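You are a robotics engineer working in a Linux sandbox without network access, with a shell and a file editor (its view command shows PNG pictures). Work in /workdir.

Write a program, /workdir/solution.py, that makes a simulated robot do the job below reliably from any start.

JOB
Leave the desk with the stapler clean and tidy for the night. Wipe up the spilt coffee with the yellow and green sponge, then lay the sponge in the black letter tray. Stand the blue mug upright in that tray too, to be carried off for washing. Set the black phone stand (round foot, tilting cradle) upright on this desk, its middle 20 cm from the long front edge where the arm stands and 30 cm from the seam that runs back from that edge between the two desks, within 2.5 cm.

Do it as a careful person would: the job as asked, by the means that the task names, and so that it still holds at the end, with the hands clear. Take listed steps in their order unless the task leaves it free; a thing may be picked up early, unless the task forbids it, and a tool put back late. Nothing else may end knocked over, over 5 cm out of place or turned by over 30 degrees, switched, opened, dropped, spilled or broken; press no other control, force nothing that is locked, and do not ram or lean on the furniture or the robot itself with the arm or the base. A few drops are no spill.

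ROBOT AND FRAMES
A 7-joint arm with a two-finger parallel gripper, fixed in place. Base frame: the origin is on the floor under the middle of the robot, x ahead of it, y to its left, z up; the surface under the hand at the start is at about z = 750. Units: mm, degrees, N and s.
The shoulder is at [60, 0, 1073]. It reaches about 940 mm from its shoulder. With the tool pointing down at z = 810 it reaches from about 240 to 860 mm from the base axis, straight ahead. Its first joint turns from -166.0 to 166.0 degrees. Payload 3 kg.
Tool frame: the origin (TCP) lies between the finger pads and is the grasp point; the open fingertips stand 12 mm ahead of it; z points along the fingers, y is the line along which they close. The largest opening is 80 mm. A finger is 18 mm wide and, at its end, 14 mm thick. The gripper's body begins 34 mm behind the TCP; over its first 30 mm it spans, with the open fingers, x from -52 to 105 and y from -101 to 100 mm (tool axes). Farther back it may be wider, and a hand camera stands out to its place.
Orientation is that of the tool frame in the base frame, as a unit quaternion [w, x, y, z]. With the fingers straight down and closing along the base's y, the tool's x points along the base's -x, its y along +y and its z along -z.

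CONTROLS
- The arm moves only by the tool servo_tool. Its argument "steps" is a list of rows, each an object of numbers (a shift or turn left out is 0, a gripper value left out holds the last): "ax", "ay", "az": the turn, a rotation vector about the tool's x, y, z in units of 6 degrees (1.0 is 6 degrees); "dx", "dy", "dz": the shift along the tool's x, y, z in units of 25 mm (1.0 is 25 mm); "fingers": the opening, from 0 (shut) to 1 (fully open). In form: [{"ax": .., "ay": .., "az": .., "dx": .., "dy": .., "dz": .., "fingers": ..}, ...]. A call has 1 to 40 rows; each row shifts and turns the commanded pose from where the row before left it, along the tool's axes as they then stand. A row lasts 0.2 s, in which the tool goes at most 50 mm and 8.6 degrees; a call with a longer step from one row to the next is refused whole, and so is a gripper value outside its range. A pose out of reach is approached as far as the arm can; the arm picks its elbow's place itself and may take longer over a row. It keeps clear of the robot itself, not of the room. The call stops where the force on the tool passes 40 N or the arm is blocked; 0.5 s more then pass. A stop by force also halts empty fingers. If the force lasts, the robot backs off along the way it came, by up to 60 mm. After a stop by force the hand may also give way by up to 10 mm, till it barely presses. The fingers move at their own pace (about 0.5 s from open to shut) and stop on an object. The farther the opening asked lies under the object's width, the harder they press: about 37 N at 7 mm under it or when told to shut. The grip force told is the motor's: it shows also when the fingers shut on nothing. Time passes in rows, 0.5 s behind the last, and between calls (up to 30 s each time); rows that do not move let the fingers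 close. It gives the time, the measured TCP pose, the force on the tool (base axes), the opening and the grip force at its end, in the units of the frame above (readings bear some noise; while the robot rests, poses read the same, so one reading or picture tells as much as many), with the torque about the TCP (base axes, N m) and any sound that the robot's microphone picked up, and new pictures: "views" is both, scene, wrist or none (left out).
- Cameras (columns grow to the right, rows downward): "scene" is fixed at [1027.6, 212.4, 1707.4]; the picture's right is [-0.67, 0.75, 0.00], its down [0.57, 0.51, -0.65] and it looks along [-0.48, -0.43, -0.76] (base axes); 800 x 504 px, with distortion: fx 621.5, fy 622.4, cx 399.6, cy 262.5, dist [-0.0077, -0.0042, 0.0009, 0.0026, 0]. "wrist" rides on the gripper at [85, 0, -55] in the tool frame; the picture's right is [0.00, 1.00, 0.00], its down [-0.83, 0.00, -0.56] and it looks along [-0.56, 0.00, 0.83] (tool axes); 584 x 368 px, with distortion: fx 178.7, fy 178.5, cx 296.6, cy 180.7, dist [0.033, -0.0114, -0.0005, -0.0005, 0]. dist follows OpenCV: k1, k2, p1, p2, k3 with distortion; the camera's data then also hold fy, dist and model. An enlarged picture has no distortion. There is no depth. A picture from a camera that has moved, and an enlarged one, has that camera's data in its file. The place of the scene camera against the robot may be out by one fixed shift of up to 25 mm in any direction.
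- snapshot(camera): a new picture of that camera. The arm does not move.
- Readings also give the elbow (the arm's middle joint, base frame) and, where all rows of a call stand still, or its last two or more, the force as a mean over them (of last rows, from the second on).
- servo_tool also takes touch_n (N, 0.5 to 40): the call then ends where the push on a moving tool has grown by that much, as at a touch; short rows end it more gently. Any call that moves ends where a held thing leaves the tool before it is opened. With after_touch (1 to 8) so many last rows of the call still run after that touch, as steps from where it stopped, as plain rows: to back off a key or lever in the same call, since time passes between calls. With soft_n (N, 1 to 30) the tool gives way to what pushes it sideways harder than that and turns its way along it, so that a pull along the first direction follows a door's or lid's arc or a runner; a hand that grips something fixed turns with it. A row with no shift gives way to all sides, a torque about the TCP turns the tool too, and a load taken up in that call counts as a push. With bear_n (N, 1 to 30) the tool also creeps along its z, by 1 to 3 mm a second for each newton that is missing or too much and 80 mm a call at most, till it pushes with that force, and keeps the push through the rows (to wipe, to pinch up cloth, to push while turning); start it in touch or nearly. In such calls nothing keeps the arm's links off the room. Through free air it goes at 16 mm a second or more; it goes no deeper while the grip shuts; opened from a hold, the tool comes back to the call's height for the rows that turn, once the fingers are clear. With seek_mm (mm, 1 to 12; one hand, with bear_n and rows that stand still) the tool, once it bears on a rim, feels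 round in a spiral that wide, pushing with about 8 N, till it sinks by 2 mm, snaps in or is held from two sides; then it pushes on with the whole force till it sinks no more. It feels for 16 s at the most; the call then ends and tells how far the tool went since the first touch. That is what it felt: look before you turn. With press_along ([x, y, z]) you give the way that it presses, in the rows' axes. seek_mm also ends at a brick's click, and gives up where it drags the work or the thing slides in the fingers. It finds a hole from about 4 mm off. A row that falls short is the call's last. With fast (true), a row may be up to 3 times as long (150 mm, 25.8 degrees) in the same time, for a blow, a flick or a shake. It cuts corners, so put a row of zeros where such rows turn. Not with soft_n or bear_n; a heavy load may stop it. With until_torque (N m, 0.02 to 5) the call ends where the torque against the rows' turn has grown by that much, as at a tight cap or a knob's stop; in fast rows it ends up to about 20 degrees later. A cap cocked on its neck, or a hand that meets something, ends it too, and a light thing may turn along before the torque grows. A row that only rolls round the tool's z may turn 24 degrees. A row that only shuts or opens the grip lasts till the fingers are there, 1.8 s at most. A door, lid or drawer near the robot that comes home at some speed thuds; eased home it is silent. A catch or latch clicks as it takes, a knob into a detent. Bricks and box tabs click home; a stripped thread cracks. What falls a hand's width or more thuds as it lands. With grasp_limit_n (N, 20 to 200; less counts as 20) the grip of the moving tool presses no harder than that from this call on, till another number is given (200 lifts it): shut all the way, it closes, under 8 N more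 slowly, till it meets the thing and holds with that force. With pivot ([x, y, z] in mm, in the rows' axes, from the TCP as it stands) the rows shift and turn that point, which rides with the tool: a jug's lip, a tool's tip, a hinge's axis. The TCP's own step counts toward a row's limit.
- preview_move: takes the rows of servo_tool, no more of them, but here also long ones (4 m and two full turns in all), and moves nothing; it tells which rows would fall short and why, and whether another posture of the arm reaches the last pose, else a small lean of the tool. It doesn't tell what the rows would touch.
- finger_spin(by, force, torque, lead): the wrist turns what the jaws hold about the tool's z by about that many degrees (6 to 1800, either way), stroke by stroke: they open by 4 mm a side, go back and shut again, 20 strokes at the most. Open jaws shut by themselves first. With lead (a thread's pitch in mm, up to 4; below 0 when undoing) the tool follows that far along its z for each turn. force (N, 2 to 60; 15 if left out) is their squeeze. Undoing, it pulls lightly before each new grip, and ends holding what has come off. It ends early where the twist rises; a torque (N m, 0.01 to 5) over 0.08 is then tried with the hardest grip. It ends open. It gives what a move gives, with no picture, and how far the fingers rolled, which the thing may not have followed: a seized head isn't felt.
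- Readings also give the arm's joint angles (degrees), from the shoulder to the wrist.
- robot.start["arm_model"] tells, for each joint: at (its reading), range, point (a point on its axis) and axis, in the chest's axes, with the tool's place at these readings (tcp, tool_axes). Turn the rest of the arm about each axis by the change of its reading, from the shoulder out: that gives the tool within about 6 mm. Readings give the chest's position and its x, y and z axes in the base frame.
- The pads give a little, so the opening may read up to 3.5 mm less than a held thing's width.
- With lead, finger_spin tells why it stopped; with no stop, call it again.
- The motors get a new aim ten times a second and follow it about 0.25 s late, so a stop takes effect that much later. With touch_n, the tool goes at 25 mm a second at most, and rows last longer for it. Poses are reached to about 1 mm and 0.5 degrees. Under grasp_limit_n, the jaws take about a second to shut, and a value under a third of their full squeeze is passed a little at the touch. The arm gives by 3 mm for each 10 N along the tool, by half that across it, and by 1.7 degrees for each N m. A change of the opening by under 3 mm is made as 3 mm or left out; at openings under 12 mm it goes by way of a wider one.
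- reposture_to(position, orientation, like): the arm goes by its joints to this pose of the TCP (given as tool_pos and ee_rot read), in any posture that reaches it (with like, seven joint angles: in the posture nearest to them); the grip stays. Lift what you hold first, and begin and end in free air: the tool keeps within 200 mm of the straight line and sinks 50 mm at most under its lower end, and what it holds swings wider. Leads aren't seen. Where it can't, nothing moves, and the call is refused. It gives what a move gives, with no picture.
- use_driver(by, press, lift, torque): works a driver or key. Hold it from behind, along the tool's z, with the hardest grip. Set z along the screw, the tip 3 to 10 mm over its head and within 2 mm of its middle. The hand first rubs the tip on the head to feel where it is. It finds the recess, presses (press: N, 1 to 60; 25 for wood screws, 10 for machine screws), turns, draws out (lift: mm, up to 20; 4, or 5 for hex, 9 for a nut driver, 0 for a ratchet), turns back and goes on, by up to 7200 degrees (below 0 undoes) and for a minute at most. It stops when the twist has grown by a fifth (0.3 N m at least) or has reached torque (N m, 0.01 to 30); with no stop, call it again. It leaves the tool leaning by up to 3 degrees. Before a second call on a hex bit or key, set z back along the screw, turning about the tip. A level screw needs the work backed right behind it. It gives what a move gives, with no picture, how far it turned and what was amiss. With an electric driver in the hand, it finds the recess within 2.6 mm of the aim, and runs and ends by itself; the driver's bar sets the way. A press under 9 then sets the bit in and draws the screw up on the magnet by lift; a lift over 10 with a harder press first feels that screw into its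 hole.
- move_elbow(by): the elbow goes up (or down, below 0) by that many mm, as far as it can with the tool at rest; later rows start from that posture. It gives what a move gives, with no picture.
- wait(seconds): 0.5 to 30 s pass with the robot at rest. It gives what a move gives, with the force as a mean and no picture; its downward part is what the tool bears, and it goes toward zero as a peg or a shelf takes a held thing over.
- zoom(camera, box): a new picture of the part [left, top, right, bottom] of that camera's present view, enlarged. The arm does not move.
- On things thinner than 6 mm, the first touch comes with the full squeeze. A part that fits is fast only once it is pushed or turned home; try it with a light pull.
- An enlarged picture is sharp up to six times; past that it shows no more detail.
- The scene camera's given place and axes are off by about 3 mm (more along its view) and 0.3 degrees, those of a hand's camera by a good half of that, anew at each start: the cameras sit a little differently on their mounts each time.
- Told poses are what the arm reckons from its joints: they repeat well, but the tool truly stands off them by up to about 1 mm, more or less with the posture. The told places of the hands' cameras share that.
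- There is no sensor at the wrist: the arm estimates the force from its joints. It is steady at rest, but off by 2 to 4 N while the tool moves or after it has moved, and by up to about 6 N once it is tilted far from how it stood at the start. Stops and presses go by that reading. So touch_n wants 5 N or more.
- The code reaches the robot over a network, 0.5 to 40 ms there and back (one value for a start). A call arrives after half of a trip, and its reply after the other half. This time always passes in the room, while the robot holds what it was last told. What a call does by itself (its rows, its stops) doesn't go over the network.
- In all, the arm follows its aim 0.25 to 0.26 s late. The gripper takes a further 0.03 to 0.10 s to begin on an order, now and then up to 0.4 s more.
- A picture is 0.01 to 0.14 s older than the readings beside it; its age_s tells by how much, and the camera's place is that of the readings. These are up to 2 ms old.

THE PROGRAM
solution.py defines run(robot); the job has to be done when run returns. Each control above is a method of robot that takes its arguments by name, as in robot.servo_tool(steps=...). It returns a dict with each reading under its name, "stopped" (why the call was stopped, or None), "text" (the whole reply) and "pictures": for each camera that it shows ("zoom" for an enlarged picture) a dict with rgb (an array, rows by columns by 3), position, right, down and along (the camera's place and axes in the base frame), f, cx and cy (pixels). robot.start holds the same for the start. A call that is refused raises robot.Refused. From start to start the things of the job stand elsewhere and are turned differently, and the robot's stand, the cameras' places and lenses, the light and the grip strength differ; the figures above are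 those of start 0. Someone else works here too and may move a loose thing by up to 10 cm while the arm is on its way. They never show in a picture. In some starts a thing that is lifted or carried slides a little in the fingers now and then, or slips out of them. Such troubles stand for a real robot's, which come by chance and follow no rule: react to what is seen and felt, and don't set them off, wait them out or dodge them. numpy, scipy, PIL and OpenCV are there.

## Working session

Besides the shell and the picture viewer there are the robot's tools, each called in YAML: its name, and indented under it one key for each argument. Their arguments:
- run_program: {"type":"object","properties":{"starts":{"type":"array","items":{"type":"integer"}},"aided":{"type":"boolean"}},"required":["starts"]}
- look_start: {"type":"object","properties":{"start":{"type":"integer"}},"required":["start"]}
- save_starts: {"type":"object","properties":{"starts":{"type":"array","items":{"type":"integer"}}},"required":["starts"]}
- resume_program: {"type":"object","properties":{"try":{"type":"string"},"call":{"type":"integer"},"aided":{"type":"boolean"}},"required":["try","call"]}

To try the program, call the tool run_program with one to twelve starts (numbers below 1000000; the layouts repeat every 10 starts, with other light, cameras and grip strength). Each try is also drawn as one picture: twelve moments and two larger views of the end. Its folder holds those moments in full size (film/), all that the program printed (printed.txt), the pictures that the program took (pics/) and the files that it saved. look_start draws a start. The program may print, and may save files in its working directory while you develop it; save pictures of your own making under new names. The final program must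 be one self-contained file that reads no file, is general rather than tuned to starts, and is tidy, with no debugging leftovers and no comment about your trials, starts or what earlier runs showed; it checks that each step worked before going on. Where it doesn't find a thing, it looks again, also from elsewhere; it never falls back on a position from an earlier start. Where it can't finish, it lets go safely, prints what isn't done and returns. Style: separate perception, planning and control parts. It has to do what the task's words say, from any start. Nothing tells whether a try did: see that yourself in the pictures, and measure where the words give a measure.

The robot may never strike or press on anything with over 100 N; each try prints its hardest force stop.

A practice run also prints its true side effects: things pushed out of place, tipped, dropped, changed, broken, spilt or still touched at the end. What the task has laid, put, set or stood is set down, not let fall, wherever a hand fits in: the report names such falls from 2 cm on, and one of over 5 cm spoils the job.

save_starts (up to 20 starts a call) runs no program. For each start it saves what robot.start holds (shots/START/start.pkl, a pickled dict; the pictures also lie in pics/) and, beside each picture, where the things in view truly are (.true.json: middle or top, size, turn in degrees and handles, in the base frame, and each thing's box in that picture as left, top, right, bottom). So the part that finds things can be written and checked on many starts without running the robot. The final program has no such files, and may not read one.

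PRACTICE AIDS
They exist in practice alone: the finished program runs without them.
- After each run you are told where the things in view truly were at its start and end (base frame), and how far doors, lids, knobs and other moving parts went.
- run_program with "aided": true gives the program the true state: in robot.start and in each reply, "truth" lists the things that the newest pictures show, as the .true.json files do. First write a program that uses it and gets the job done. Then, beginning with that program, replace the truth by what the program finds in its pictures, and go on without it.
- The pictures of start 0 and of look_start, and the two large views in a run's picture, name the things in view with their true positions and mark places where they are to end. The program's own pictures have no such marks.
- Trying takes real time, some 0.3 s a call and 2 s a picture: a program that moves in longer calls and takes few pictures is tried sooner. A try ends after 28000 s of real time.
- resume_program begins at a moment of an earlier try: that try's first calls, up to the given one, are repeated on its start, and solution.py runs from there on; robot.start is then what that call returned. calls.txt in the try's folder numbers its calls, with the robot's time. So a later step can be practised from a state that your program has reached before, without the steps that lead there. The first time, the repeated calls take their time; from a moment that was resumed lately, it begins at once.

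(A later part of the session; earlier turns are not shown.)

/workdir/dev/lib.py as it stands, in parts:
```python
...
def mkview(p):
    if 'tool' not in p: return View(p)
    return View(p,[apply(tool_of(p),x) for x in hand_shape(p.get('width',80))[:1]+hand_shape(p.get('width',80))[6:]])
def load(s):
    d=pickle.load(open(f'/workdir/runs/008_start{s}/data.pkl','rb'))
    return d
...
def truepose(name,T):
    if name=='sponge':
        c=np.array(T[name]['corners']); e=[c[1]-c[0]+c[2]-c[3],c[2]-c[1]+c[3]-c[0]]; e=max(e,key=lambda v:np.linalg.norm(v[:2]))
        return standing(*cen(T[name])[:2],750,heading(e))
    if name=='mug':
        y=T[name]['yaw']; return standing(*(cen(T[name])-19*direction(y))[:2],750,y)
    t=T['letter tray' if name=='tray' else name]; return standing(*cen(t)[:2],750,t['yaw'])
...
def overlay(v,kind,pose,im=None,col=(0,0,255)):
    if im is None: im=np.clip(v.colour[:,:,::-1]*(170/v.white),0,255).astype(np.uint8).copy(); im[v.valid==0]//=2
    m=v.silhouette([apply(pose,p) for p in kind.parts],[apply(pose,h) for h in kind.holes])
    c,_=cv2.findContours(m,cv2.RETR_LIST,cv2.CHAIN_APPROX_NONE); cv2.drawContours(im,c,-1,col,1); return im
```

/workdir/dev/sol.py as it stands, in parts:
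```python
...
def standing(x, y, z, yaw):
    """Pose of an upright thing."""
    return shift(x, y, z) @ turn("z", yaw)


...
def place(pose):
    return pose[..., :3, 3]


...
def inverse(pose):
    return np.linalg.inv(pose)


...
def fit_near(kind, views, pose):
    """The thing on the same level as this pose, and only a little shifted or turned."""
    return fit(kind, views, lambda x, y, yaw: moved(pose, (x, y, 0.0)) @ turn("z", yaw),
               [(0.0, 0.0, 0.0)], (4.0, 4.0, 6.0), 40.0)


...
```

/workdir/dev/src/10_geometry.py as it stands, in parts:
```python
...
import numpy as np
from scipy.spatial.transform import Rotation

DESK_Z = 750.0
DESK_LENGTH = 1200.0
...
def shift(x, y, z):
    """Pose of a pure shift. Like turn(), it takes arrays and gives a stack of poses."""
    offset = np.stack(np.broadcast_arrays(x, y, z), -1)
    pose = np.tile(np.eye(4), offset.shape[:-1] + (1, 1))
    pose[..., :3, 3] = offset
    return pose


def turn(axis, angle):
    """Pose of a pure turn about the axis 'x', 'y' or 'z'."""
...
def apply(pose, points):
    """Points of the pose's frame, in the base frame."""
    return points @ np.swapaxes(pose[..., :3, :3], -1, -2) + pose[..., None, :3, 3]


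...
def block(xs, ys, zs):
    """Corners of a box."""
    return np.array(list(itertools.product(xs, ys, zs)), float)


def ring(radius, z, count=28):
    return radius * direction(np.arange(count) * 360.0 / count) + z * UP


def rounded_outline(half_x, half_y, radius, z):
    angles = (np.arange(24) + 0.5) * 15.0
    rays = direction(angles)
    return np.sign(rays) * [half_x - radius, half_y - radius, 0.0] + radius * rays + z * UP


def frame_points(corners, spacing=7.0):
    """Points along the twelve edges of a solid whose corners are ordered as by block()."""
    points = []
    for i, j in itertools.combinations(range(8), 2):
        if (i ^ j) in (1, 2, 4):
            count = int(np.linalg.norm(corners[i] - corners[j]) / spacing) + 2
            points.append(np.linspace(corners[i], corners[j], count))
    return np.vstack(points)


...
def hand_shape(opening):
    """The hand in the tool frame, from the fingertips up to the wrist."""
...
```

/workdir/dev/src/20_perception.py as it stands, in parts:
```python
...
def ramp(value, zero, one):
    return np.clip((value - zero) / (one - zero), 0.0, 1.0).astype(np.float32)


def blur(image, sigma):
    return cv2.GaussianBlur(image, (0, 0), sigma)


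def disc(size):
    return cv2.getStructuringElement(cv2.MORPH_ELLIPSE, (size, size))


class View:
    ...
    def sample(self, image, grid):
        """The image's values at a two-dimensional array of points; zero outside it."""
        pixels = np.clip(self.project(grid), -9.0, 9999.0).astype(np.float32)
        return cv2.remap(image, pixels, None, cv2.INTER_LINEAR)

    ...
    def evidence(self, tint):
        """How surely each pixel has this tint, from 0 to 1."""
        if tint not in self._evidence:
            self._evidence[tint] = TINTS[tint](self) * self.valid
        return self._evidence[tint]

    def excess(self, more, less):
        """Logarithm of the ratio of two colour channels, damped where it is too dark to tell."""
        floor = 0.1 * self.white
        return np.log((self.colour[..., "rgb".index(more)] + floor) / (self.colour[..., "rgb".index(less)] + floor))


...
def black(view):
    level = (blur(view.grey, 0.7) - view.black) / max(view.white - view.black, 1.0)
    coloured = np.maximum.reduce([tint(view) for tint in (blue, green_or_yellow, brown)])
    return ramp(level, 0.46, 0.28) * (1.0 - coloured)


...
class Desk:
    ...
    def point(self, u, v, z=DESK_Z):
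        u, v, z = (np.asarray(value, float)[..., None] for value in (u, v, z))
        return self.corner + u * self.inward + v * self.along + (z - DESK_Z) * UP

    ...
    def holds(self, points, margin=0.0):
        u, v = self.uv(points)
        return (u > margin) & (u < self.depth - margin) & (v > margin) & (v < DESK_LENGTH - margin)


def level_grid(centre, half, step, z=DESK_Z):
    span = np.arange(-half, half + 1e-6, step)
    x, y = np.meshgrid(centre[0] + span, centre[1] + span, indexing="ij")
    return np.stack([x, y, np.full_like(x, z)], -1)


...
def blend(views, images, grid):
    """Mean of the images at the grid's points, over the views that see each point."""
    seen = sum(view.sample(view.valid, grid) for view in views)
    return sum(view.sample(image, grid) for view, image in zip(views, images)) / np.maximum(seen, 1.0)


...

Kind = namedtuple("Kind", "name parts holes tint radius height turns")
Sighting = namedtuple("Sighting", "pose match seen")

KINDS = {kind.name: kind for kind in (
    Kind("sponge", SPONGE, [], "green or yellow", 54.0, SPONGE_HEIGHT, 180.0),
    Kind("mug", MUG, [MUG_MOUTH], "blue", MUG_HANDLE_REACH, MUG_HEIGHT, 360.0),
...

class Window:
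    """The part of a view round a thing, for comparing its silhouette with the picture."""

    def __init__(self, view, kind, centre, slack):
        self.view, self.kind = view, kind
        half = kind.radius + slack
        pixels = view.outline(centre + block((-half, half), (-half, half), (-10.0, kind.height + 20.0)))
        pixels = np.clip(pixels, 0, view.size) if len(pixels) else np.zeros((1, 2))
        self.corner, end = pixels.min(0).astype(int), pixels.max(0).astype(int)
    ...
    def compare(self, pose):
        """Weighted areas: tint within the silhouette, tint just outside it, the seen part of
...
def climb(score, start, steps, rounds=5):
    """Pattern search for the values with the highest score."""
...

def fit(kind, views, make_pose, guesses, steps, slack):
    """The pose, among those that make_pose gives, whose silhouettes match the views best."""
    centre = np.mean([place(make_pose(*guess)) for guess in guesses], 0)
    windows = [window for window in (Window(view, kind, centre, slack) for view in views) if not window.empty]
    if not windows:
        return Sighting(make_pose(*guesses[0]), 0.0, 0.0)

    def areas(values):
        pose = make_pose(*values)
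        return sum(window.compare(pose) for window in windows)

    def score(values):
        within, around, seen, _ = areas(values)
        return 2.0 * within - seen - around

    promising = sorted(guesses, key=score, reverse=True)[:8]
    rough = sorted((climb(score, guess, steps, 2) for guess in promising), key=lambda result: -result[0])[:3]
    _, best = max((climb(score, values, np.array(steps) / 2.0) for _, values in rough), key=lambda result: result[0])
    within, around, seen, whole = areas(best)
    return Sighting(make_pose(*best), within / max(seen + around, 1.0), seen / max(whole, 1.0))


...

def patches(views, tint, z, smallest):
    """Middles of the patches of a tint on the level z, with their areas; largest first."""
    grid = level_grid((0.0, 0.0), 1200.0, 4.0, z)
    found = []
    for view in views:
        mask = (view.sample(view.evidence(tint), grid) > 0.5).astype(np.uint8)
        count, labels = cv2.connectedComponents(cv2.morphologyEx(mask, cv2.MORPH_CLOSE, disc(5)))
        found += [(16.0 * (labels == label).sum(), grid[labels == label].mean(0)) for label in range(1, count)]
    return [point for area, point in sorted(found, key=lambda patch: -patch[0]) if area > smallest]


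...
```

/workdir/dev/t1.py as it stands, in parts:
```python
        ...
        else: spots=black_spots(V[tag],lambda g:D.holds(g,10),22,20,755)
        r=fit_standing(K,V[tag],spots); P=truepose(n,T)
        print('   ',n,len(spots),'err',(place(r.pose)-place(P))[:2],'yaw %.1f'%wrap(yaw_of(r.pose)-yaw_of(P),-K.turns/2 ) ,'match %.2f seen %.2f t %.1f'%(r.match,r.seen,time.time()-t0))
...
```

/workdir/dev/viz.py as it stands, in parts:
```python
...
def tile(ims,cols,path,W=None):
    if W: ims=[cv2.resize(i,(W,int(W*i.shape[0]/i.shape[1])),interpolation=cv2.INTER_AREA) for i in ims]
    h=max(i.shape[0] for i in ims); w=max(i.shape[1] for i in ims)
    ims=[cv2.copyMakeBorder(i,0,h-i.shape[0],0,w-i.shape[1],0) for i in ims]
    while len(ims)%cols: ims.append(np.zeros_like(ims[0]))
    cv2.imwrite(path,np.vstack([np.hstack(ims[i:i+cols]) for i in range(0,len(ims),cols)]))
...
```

```bash
cd /workdir/dev; python - <<'E'
p='src/10_geometry.py'; s=open(p).read()
a=s.index('def frame_points'); 
s=s[:a]+'''def surface_points(parts, spacing):
    """Points spread over the surfaces of convex parts."""
    points = []
    for corners in parts:
        for a, b, c in corners[ConvexHull(corners).simplices]:
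            count = int(np.linalg.norm([b - a, c - a, c - b], axis=1).max() / spacing) + 1
            i, j = np.array(np.triu_indices(count + 1))[..., None] / count
            points.append(a + (b - a) * i + (c - a) * (j - i))
    points = np.vstack(list(parts) + points)
    return points[np.unique(np.round(points / spacing), axis=0, return_index=True)[1]]


# A shape is a list of convex parts, each given by its corners. Things have their origin
# in the middle of their underside.

SPONGE_LENGTH, SPONGE_WIDTH, SPONGE_HEIGHT = 92.0, 63.0, 32.5
SPONGE = [np.vstack([rounded_outline(SPONGE_LENGTH / 2, SPONGE_WIDTH / 2, 8.0, z) for z in (0.0, SPONGE_HEIGHT)])]

MUG_RADIUS, MUG_HEIGHT, MUG_HANDLE_REACH = 38.0, 95.0, 77.0
MUG_HANDLE_LINE = [(38, 74), (50, 80), (64, 74), (72, 60), (70, 45), (63, 33), (52, 22), (38, 16)]
MUG = [np.vstack([ring(MUG_RADIUS - 2.0, 0.0), ring(MUG_RADIUS, 4.0), ring(MUG_RADIUS, MUG_HEIGHT - 1.0)])]
MUG += [np.vstack([block((x - 2.5, x + 2.5), (-5.5, 5.5), (z - 2.5, z + 2.5)) for x, z in ends])
        for ends in zip(MUG_HANDLE_LINE, MUG_HANDLE_LINE[1:])]
MUG_MOUTH = ring(MUG_RADIUS - 0.5, MUG_HEIGHT)

STAND_RADIUS, STAND_HEIGHT, STAND_PLATE_Y = 29.0, 62.5, 8.0
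STAND = [np.vstack([ring(STAND_RADIUS, 0.0), ring(STAND_RADIUS, 4.0), ring(15.0, 11.0)]),   # foot
         np.vstack([ring(7.0, 5.0, 8), ring(7.0, 22.0, 8)]),                               # neck
         block((-23.5, 23.5), (4.0, 11.8), (21.0, STAND_HEIGHT)),                          # back plate
         block((-23.5, 23.5), (-12.5, 11.8), (21.0, 26.0)),                                # shelf
         block((-23.5, 23.5), (-12.5, -8.9), (21.0, 33.5)),                                # lip
         block((22.0, 26.2), (7.5, 15.3), (25.5, 55.5)),                                   # side jaws
         block((-26.2, -22.0), (7.5, 15.3), (25.5, 55.5))]

TRAY_HALF_X, TRAY_HALF_Y, TRAY_HEIGHT, TRAY_WALL, TRAY_FLOOR = 123.0, 169.0, 64.0, 4.0, 4.0
TRAY = [block((-TRAY_HALF_X, TRAY_HALF_X), (-TRAY_HALF_Y, TRAY_HALF_Y), (0.0, 8.0)),
        block((-TRAY_HALF_X, TRAY_HALF_X), (TRAY_HALF_Y - TRAY_WALL, TRAY_HALF_Y), (0.0, TRAY_HEIGHT))]
TRAY += [block((side * (TRAY_HALF_X - TRAY_WALL), side * TRAY_HALF_X), (-TRAY_HALF_Y, TRAY_HALF_Y), (0.0, TRAY_HEIGHT))
         for side in (-1, 1)]
TRAY += [block((side * 99.0, side * TRAY_HALF_X), (-TRAY_HALF_Y, TRAY_WALL - TRAY_HALF_Y), (0.0, TRAY_HEIGHT))
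         for side in (-1, 1)]

Kind = namedtuple("Kind", "name parts holes points tint radius height turns")
KINDS = {kind.name: kind for kind in (
    Kind("sponge", SPONGE, [], surface_points(SPONGE, 6.0), "green or yellow", 54.0, SPONGE_HEIGHT, 180.0),
    Kind("mug", MUG, [MUG_MOUTH], surface_points(MUG, 6.0), "blue", MUG_HANDLE_REACH, MUG_HEIGHT, 360.0),
    Kind("phone stand", STAND, [], surface_points(STAND, 4.0), "black", 32.0, STAND_HEIGHT, 360.0),
    Kind("tray", TRAY, [], surface_points(TRAY[1:], 5.0), "black", 210.0, TRAY_HEIGHT, 360.0))}

PARTITION_HEIGHT = 228.0
PARTITION_BEFORE_SEAM = 6.0

SHOULDER = np.array([60.0, 0.0, 1073.0])
UPPER_ARM, FOREARM, FOREARM_CRANK, WRIST_OFFSET, WRIST_TO_TCP = 326.6, 392.8, 12.1, 88.0, 207.0
CAMERA_AT = np.array([85.0, 0.0, -55.0])
CAMERA_SLANT = 34.2
FULL_OPENING = 80.0

# The hand, in the tool frame.
PALM = np.vstack([block((-19.0, 19.0), (-101.0, 101.0), (-34.0,)), block((-30.0, 30.0), (-103.0, 103.0), (-100.0,))])
HAND = [PALM,
        block((-52.0, -31.0), (-17.0, 17.0), (-81.0, -43.0)),                                         # plug
        apply(shift(*CAMERA_AT) @ turn("y", -CAMERA_SLANT), block((-12.5, 12.5), (-12.5, 12.5), (-24.0, 0.0))),
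        apply(shift(90.0, 0.0, -66.0) @ turn("y", -24.0), block((-70.0, 0.0), (-5.0, 5.0), (-5.0, 5.0)))]  # stalk
WRIST = [block((-32.0, 32.0), (-105.0, 105.0), (-130.0, -100.0)),
         np.vstack([ring(52.0, z, 12) for z in (-260.0, -105.0)])]
HAND_POINTS = np.vstack([surface_points(HAND, 9.0), surface_points(WRIST, 25.0)])


def fingers(opening):
    half, parts = opening / 2, []
    for side in (-1, 1):
        parts.append(block((-9.5, 9.5), (side * half, side * (half + 14.5)), (-9.0, 12.0)))
        parts.append(np.vstack([block((-9.5, 9.5), (side * (half + 2.0), side * (half + 16.0)), (-9.0,)),
                                block((-11.0, 11.0), (side * (half + 8.0), side * (half + 28.0)), (-34.0,))]))
    return parts
'''
s=s.replace("from scipy.spatial.transform import Rotation","from scipy.spatial import ConvexHull, cKDTree\nfrom scipy.spatial.transform import Rotation")
open(p,'w').write(s)

p='src/20_perception.py'; s=open(p).read()
a=s.index('Kind = namedtuple'); b=s.index('class Window')
s=s[:a]+'''Sighting = namedtuple("Sighting", "pose match seen")


'''+s[b:]
s=s.replace('''    promising = sorted(guesses, key=score, reverse=True)[:8]
    rough = sorted((climb(score, guess, steps, 2) for guess in promising), key=lambda result: -result[0])[:3]''','''    promising = sorted(guesses, key=score, reverse=True)[:32]
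    rough = sorted((climb(score, guess, steps, 2) for guess in promising), key=lambda result: -result[0])[:4]''')
s+='''

def find_spill(views, desk):
    """Points that cover the largest brown patch on the desk, or None."""
    grid = level_grid(desk.point(desk.depth / 2, DESK_LENGTH / 2), 660.0, 2.0)
    stain = blend(views, [view.evidence("brown") for view in views], grid) * desk.holds(grid)
    count, labels, stats, _ = cv2.connectedComponentsWithStats(
        cv2.morphologyEx((stain > 0.3).astype(np.uint8), cv2.MORPH_CLOSE, disc(15)))
    if count < 2 or stats[1:, cv2.CC_STAT_AREA].max() * 4.0 < 500.0:
        return None
    return grid[labels == 1 + stats[1:, cv2.CC_STAT_AREA].argmax()]


def coffee_left(view, spill):
    """How much browner than the desk round it the worst part of the spill's place still is,
    and which share of that place the view shows."""
    grid = level_grid(spill.mean(0), 100.0, 2.0)
    away = cKDTree(spill).query(grid)[0]
    bare = view.valid * (1.0 - np.maximum.reduce([view.evidence(tint) for tint in ("blue", "green or yellow", "black")]))
    seen = view.sample(cv2.erode(bare, disc(5)), grid) > 0.7
    on, beside = seen & (away < 6.0), seen & (away > 12.0) & (away < 40.0)
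    if not on.any() or not beside.any():
        return 0.0, 0.0
    brownness = view.sample(view.excess("r", "b"), grid)
    brownness = blur((brownness - np.median(brownness[beside])) * seen, 2.0)
    return float(brownness[on].max()), on.sum() / (away < 6.0).sum()


def raised_points(views, centre, half=170.0):
    """Points on whatever rises from the desk round centre, by matching the views level by level."""
    details = []
    for view in views:
        level = np.log(view.grey + 0.1 * view.white)
        details.append((blur(level, 1.5) - blur(level, 4.0)) * view.valid)
    heights = np.arange(-4.0, 100.0, 2.0)
    agreement = []
    for height in heights:
        grid = level_grid(centre, half, 1.5, DESK_Z + height)
        layers = np.array([view.sample(detail, grid) for view, detail in zip(views, details)])
        agreement.append(blur(layers.mean(0) ** 2, 2.5) / (blur((layers ** 2).mean(0), 2.5) + 0.008 ** 2))
    grid[..., 2] = DESK_Z + heights[np.argmax(agreement, 0)]
    sure = (np.max(agreement, 0) > 0.75) & (grid[..., 2] > DESK_Z + 8.0)
    return grid[cv2.morphologyEx(sure.astype(np.uint8), cv2.MORPH_OPEN, disc(3)) > 0]
'''
open(p,'w').write(s)
s=open('lib.py').read()
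s=s.replace("hand_shape(p.get('width',80))[:1]+hand_shape(p.get('width',80))[6:]","[PALM]+fingers(p.get('width',80))")
open('lib.py','w').write(s)
E
python t1.py | grep -v -e sponge -e desk | cut -c1-90 | awk '{printf "%s%s",$0,(NR%3?" |":"\n")}'
```

```text
    mug 1 err [ 0.72 -0.07] yaw 0.2 match 0.89 seen 1.00 t 0.4 |    tray 1 err [-0.3  0.6] yaw 0.8 match 0.90 seen 1.00 t 0.3 |    phone stand 16 err [-3.45  2.1 ] yaw 125.5 match 0.80 seen 1.00 t 1.8
    mug 1 err [-3.1  -3.13] yaw 0.5 match 0.92 seen 1.00 t 0.4 |    tray 1 err [-1.75 -1.5 ] yaw 0.0 match 0.94 seen 1.00 t 0.3 |    phone stand 16 err [ 0.33 -2.52] yaw -1.5 match 0.83 seen 1.00 t 2.0
    mug 1 err [-5.47  0.55] yaw 0.8 match 0.92 seen 1.00 t 0.4 |    tray 1 err [-5.35  3.29] yaw -0.2 match 0.92 seen 1.00 t 0.4 |    phone stand 16 err [-3.13 -2.07] yaw 0.5 match 0.89 seen 1.00 t 1.6
    mug 1 err [ 0.62 -1.21] yaw -0.5 match 0.92 seen 1.00 t 0.5 |    tray 1 err [ 4.45 -2.55] yaw 0.8 match 0.94 seen 1.00 t 0.4 |    phone stand 16 err [ 2.67 -0.13] yaw -0.0 match 0.84 seen 1.00 t 1.8
    mug 1 err [0.64 1.48] yaw 0.8 match 0.89 seen 1.00 t 0.6 |    tray 1 err [-1.84  0.  ] yaw 0.1 match 0.92 seen 1.00 t 0.5 |    phone stand 16 err [-1.9   1.45] yaw 0.1 match 0.87 seen 1.00 t 1.8
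    mug 1 err [ 2.93 -0.98] yaw 1.1 match 0.91 seen 1.00 t 0.4 |    tray 1 err [ 3.3  -1.35] yaw -0.1 match 0.91 seen 1.00 t 0.3 |    phone stand 16 err [3.48 0.4 ] yaw 2.6 match 0.90 seen 1.00 t 1.8
    mug 1 err [ 1.04 -1.71] yaw -0.2 match 0.89 seen 1.00 t 0.4 |    tray 1 err [-1.48 -5.35] yaw -0.2 match 0.95 seen 1.00 t 0.4 |    phone stand 16 err [ 0.65 -4.4 ] yaw -0.8 match 0.89 seen 1.00 t 1.6
    mug 1 err [ 2.17 -2.02] yaw -0.1 match 0.89 seen 1.00 t 0.5 |    tray 1 err [ 1.95 -0.23] yaw 0.2 match 0.92 seen 1.00 t 0.4 |    phone stand 16 err [ 0.95 -2.92] yaw 1.5 match 0.91 seen 1.00 t 1.8
    mug 1 err [-3.08 -0.56] yaw 0.2 match 0.90 seen 1.00 t 0.4 |    tray 1 err [-3.77  2.71] yaw 0.9 match 0.95 seen 1.00 t 0.5 |    phone stand 16 err [-2.26 -3.05] yaw -1.2 match 0.86 seen 1.00 t 1.8
    mug 1 err [-0.63  1.3 ] yaw -0.4 match 0.91 seen 1.00 t 0.4 |    tray 1 err [-0.08  0.1 ] yaw -0.7 match 0.90 seen 0.99 t 0.4 |    phone stand 16 err [-2.82  1.9 ] yaw 3.0 match 0.90 seen 1.00 t 1.8
```

```bash
cd /workdir/dev; cat > t5.py <<'E'
from lib import *
ims=[]
K=KINDS['phone stand']
for s in (20,21,24):
    d=load(s); V=[mkview(p) for p in d['shots'] if p['tag']=='stand']; P=truepose('phone stand',d['truth'])
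    r=fit_near(K,V,P); print(s,r.match,V[0].black,V[0].white)
    for v in V:
        ims.append(overlay(v,K,r.pose)); ims.append(overlay(v,K,r.pose,cv2.cvtColor((v.evidence('black')*255).astype(np.uint8),cv2.COLOR_GRAY2BGR)))
viz.tile([i[60:340,130:500] for i in ims],4,'t.png')
E
python t5.py
```

```text
20 0.8836200332041306 4.666666507720947 128.6666717529297
21 0.8310927219289057 6.333333492279053 131.0
24 0.8911939636188458 9.666666984558105 249.6666717529297
```

View /workdir/dev/t.png

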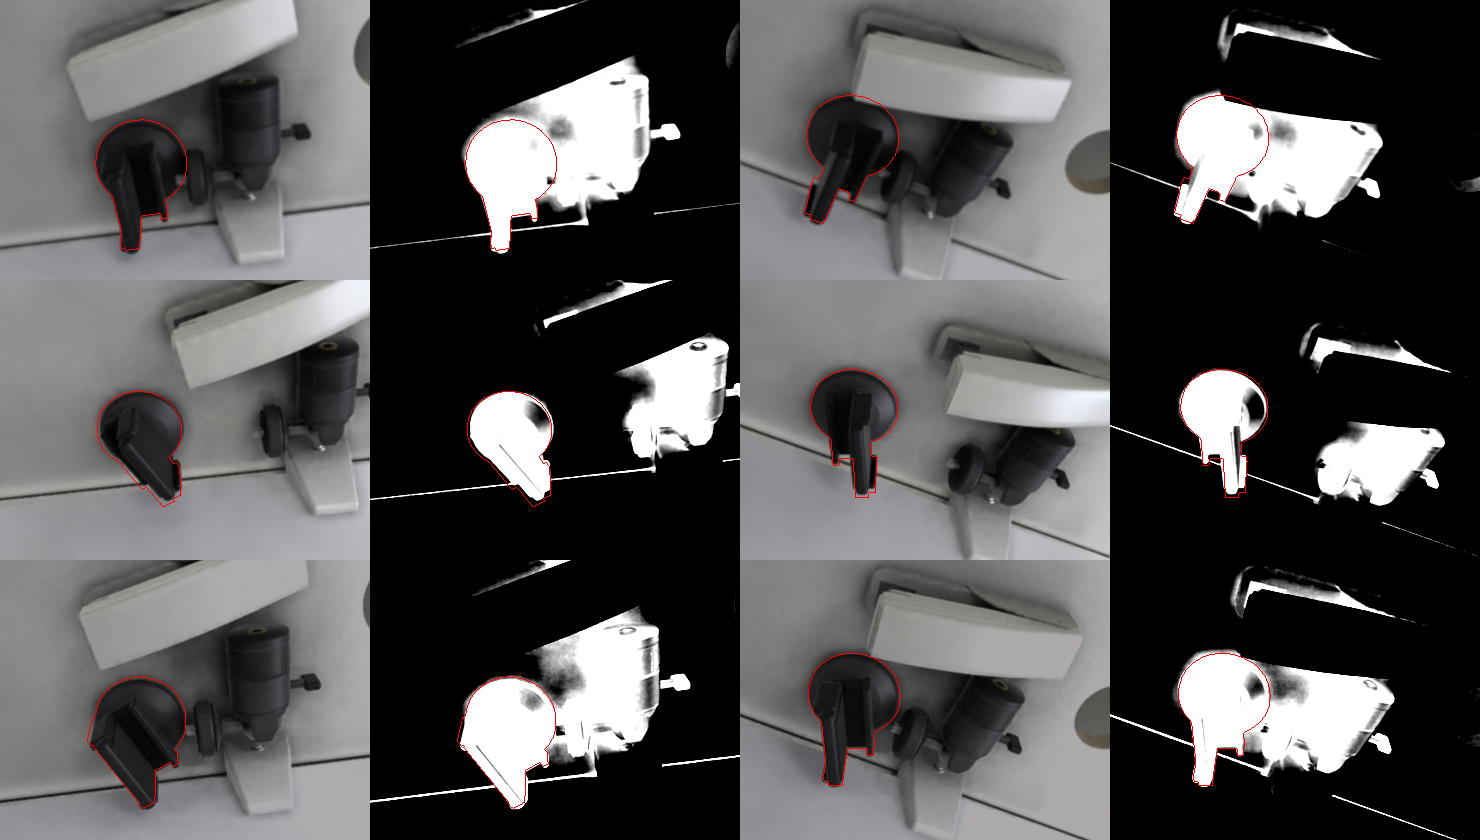

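```bash
cd /workdir/dev; python - <<'E'
p='src/20_perception.py'; s=open(p).read()
a=s.index('def fit(kind'); b=s.index('def patches')
s=s[:a]+'''def fit(kind, views, make_pose, groups, steps, slack):
    """The pose, among those that make_pose gives, whose silhouettes match the views best.
    The search sets out from the two best guesses of each group."""
    centre = np.mean([place(make_pose(*group[0])) for group in groups], 0)
    windows = [window for window in (Window(view, kind, centre, slack) for view in views) if not window.empty]
    if not windows:
        return Sighting(make_pose(*groups[0][0]), 0.0, 0.0)

    def areas(values):
        pose = make_pose(*values)
        return sum(window.compare(pose) for window in windows)

    def score(values):
        within, around, seen, _ = areas(values)
        return 2.0 * within - seen - around

    rough = [climb(score, guess, steps, 2) for group in groups for guess in sorted(group, key=score)[-2:]]
    fine = [climb(score, values, np.array(steps) / 2.0) for _, values in sorted(rough, key=lambda found: found[0])[-3:]]
    best = max(fine, key=lambda found: found[0])[1]
    within, around, seen, whole = areas(best)
    return Sighting(make_pose(*best), within / max(seen + around, 1.0), seen / max(whole, 1.0))


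def fit_standing(kind, views, spots, rest):
    """The thing near one of the spots and turned any way; rest is its pose at the origin."""
    def make_pose(x, y, yaw):
        return standing(x, y, 0.0, yaw) @ rest

    spots = np.atleast_2d(spots)[:, :2]
    yaws = np.arange(0.0, kind.turns, 20.0)
    steps = (4.0 + kind.radius / 15.0, 4.0 + kind.radius / 15.0, 10.0)
    first = fit(kind, views, make_pose, [[(x, y, yaw) for yaw in yaws] for x, y in spots], steps,
                50.0 + np.abs(spots - spots.mean(0)).max())
    x, y, _ = place(first.pose @ inverse(rest))
    return fit(kind, views, make_pose, [[(x, y, yaw)] for yaw in yaws], steps, 40.0)


def fit_near(kind, views, pose):
    """The thing on the same level as this pose, and only a little shifted or turned."""
    x, y, _ = place(pose)
    return fit(kind, views, lambda dx, dy, yaw: standing(x + dx, y + dy, 0.0, yaw) @ shift(-x, -y, 0.0) @ pose,
               [[(0.0, 0.0, 0.0)]], (4.0, 4.0, 6.0), 40.0)


def fit_held(kind, view, tool, hold):
    """The thing between the fingers, where it can slide along the pads and turn between them."""
    return fit(kind, [view], lambda x, z, angle: tool @ shift(x, 0.0, z) @ turn("y", angle) @ hold,
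               [[(0.0, 0.0, 0.0)]], (2.0, 2.0, 3.0), 40.0)


'''+s[b:]
open(p,'w').write(s)
E
sed -i 's/fit_standing(K,V\[tag\],spots)/fit_standing(K,V[tag],spots,shift(0,0,750.))/' t1.py
python t1.py | grep -v -e sponge -e desk | cut -c1-90 | sed 's/seen 1.00//' | awk '{printf "%s%s",$0,(NR%3?" |":"\n")}'; cat e4.py | head -70
```

```text
    mug 1 err [ 1.   -0.07] yaw -0.4 match 0.89  t 0.4 |    tray 1 err [0.82 0.6 ] yaw 0.0 match 0.91  t 0.4 |    phone stand 16 err [-3.83  2.1 ] yaw 125.5 match 0.84  t 2.7
    mug 1 err [-3.68 -2.84] yaw 1.1 match 0.92  t 0.4 |    tray 1 err [-4.  -1.5] yaw 0.0 match 0.94  t 0.4 |    phone stand 16 err [ 0.33 -2.9 ] yaw 0.2 match 0.83  t 2.8
    mug 1 err [-5.47  0.27] yaw 0.0 match 0.92  t 0.5 |    tray 1 err [-4.23  2.73] yaw -0.1 match 0.92  t 0.5 |    phone stand 16 err [-3.55 -1.86] yaw 0.2 match 0.90  t 2.7
    mug 1 err [ 0.34 -1.49] yaw -0.6 match 0.93  t 0.4 |    tray 1 err [ 3.33 -3.11] yaw 0.8 match 0.94  t 0.4 |    phone stand 16 err [2.48 0.18] yaw 0.4 match 0.84  t 2.7
    mug 1 err [0.64 1.48] yaw 0.6 match 0.89  t 0.4 |    tray 1 err [-1.27  2.25] yaw 0.0 match 0.92  t 0.4 |    phone stand 16 err [-1.52  1.45] yaw 1.2 match 0.89  t 2.9
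    mug 1 err [ 2.93 -0.98] yaw 0.9 match 0.91  t 0.5 |    tray 1 err [ 2.74 -1.35] yaw 0.0 match 0.91  t 0.5 |    phone stand 16 err [3.55 0.68] yaw 1.9 match 0.92  t 2.8
    mug 1 err [ 1.04 -1.71] yaw 0.0 match 0.90  t 0.4 |    tray 1 err [-0.35 -3.66] yaw -0.2 match 0.96  t 0.5 |    phone stand 16 err [ 0.74 -4.18] yaw -0.0 match 0.92  t 3.1
    mug 1 err [ 2.46 -2.31] yaw 0.2 match 0.88  t 0.4 |    tray 1 err [ 1.95 -0.23] yaw 0.1 match 0.92  t 0.5 |    phone stand 16 err [ 0.95 -2.92] yaw 1.9 match 0.91  t 2.8
    mug 1 err [-3.37 -0.28] yaw 0.0 match 0.90  t 0.5 |    tray 1 err [-3.77  2.15] yaw 0.4 match 0.95  t 0.4 |    phone stand 16 err [-2.57 -3.21] yaw -2.4 match 0.87  t 2.6
    mug 1 err [-0.34  1.3 ] yaw -0.3 match 0.91  t 0.4 |    tray 1 err [-0.08 -0.46] yaw -0.7 match 0.90 seen 0.99 t 0.4 |    phone stand 16 err [-3.12  1.99] yaw 1.9 match 0.91  t 2.7
def run(robot):
    a=A(robot)
    P=np.array([530,-320,772.]); R=ori(-90)
    a.go(a.p+[0,0,60],R,mm=20)
    def look():
        a.go(P+[0,-70,140],R)
        w=a.snap('wrist','w'); a.zoom_at(w,P-[0,0,22],2.5,'w')
    look()
    # sponge into tray
    R=ori(-8)
    a.go([350,-580,900],R); a.go([350,-580,790],R,mm=20); a.go([350,-580,770],R,mm=3,touch_n=5)
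    a.grip(1.0); a.snap('wrist','w'); a.go(a.p+[0,0,120]); a.snap('wrist','w')
    # mug
    M=np.array([716,-421,0.])-19*np.array([np.cos(np.radians(165)),np.sin(np.radians(165)),0])
    R=ori(-20,15); G=M+R[:,1]*37+[0,0,830]
    a.go(G+[0,0,80],R,fingers=0.5); a.snap('wrist','w')
    a.go(G,R,mm=10,touch_n=6); a.snap('wrist','w'); a.grip(0); a.snap('wrist','w')
    print(robot.wait(seconds=0.5)['wrist_force'])
    a.go(G+[0,0,30],R,mm=10); r=robot.wait(seconds=0.5); print(r['wrist_force'],r['ft_torque'],r['width']); a.snap('wrist','w')
    a.go(G+[0,0,95],R,mm=20)
    sc=a.snap('scene'); a.zoom_at(sc,a.p,4,'w')
    R2=ori(-50,15); T=np.array([440,-660,0.])+R2[:,1]*37
    a.go(T+[0,0,925],R2,mm=25); a.snap('wrist','w')
    a.go(T+[0,0,845],R2,mm=15); a.go(T+[0,0,825],R2,mm=2,touch_n=5)
    r=robot.wait(seconds=0.5); print(r['wrist_force'],r['ft_torque'],r['width'])
    a.grip(0.5); a.go(a.p+[0,0,100],mm=20); a.snap('wrist','w')
    # stand
    S=np.array([809,-201,0.]); R=ori(-14,25); G=S+Rz(-14)@[-8,8,803]
    a.go([600,-250,950],R)
    a.go(G-R[:,2]*60,R); a.snap('wrist','w'); a.go(G,R,mm=10,touch_n=6); a.snap('wrist','w')
    a.grip(0); a.go(G+[-10,0,70],R,mm=10); r=robot.wait(seconds=0.5); print(r['wrist_force'],r['ft_torque'],r['width']); a.snap('wrist','w')
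    D=np.array([450,-100,0.])+Rz(-14)@[-8,8,0]
    a.go(D+[100,0,873],R,mm=25); a.go(D+[0,0,815],R,mm=20); a.go(D+[0,0,795],R,mm=2,touch_n=5); a.grip(0.5); a.go(a.p+[0,0,80],mm=20); a.snap('wrist','w')
    a.save()
```

```bash
cd /workdir/dev; python - <<'E'
p='src/20_perception.py'; s=open(p).read()
s=s.replace('''        within, around, seen, _ = areas(values)
        return 2.0 * within - seen - around
''','''        within, around, seen, whole = areas(values)
        return within / (seen + around + 0.1 * (whole - seen) + 1.0)
''').replace("ramp(level, 0.46, 0.28)","ramp(level, 0.48, 0.22)")
open(p,'w').write(s)
E
python t1.py | grep -v -e desk | cut -c1-90 | sed 's/seen 1.00//;s/phone stand 16//;s/ 1 err//' | awk '{printf "%s%s",$0,(NR%4?" |":"\n")}'
```

```text
    sponge [-0.07  1.68] yaw 0.1 match 0.98  t 0.2 |    mug [ 0.72 -0.07] yaw -0.4 match 0.89  t 0.4 |    tray [-0.99 -1.9 ] yaw 0.0 match 0.89  t 0.5 |     err [0.64 1.58] yaw -0.1 match 0.88  t 2.4
    sponge [-4.12 -2.61] yaw 179.6 match 0.98  t 0.1 |    mug [-3.39 -3.13] yaw 0.5 match 0.92  t 0.4 |    tray [-2.75 -1.06] yaw 0.0 match 0.92  t 0.4 |     err [-0.05 -2.9 ] yaw -1.7 match 0.81  t 2.4
    sponge [-5.03  2.08] yaw 179.8 match 0.99  t 0.2 |    mug [-5.75  0.55] yaw 0.0 match 0.92  t 0.6 |    tray [-4.79  2.48] yaw -0.1 match 0.88  t 0.5 |     err [-3.2  -2.18] yaw 1.5 match 0.89  t 2.5
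    sponge [-1.53 -2.69] yaw 180.2 match 0.97  t 0.2 |    mug [ 0.34 -1.78] yaw -0.6 match 0.93  t 0.5 |    tray [ 4.89 -3.55] yaw 0.8 match 0.93  t 0.4 |     err [ 2.59 -0.03] yaw -0.8 match 0.81  t 2.4
    sponge [-0.68  1.38] yaw 0.2 match 0.99  t 0.2 |    mug [0.92 1.48] yaw 0.2 match 0.89  t 0.4 |    tray [-1.15  2.81] yaw -0.3 match 0.90  t 0.5 |     err [-1.34  1.67] yaw -0.3 match 0.88  t 2.8
    sponge [-0.19 -1.6 ] yaw 179.5 match 0.98  t 0.2 |    mug [ 2.93 -0.98] yaw 0.9 match 0.91  t 0.4 |    tray [ 3.3  -1.35] yaw 0.0 match 0.88  t 0.4 |     err [3.87 0.88] yaw 1.2 match 0.91  t 2.5
    sponge [ 1.2  -2.35] yaw 179.7 match 0.99  t 0.2 |    mug [ 1.04 -1.71] yaw 0.0 match 0.90  t 0.6 |    tray [-0.91 -4.23] yaw 0.1 match 0.93  t 0.5 |     err [ 0.86 -4.33] yaw -0.6 match 0.91  t 2.4
    sponge [ 1.79 -4.14] yaw 180.5 match 0.98  t 0.2 |    mug [ 2.46 -2.02] yaw 0.2 match 0.88  t 0.4 |    tray [ 2.08 -0.73] yaw 0.4 match 0.91  t 0.5 |     err [ 1.03 -2.7 ] yaw 1.6 match 0.90  t 2.6
    sponge [-3.11  1.04] yaw 0.3 match 0.99  t 0.2 |    mug [-3.37 -0.28] yaw -0.3 match 0.90  t 0.4 |    tray [-4.9   2.15] yaw 0.4 match 0.92  t 0.4 |     err [-2.56 -3.17] yaw -1.8 match 0.85  t 2.6
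    sponge [-1.45  2.39] yaw 180.2 match 0.98  t 0.2 |    mug [-0.63  1.3 ] yaw -0.3 match 0.91  t 0.4 |    tray [0.49 0.1 ] yaw -0.7 match 0.88 seen 0.99 t 0.5 |     err [-3.19  1.98] yaw 1.9 match 0.90  t 2.5
```

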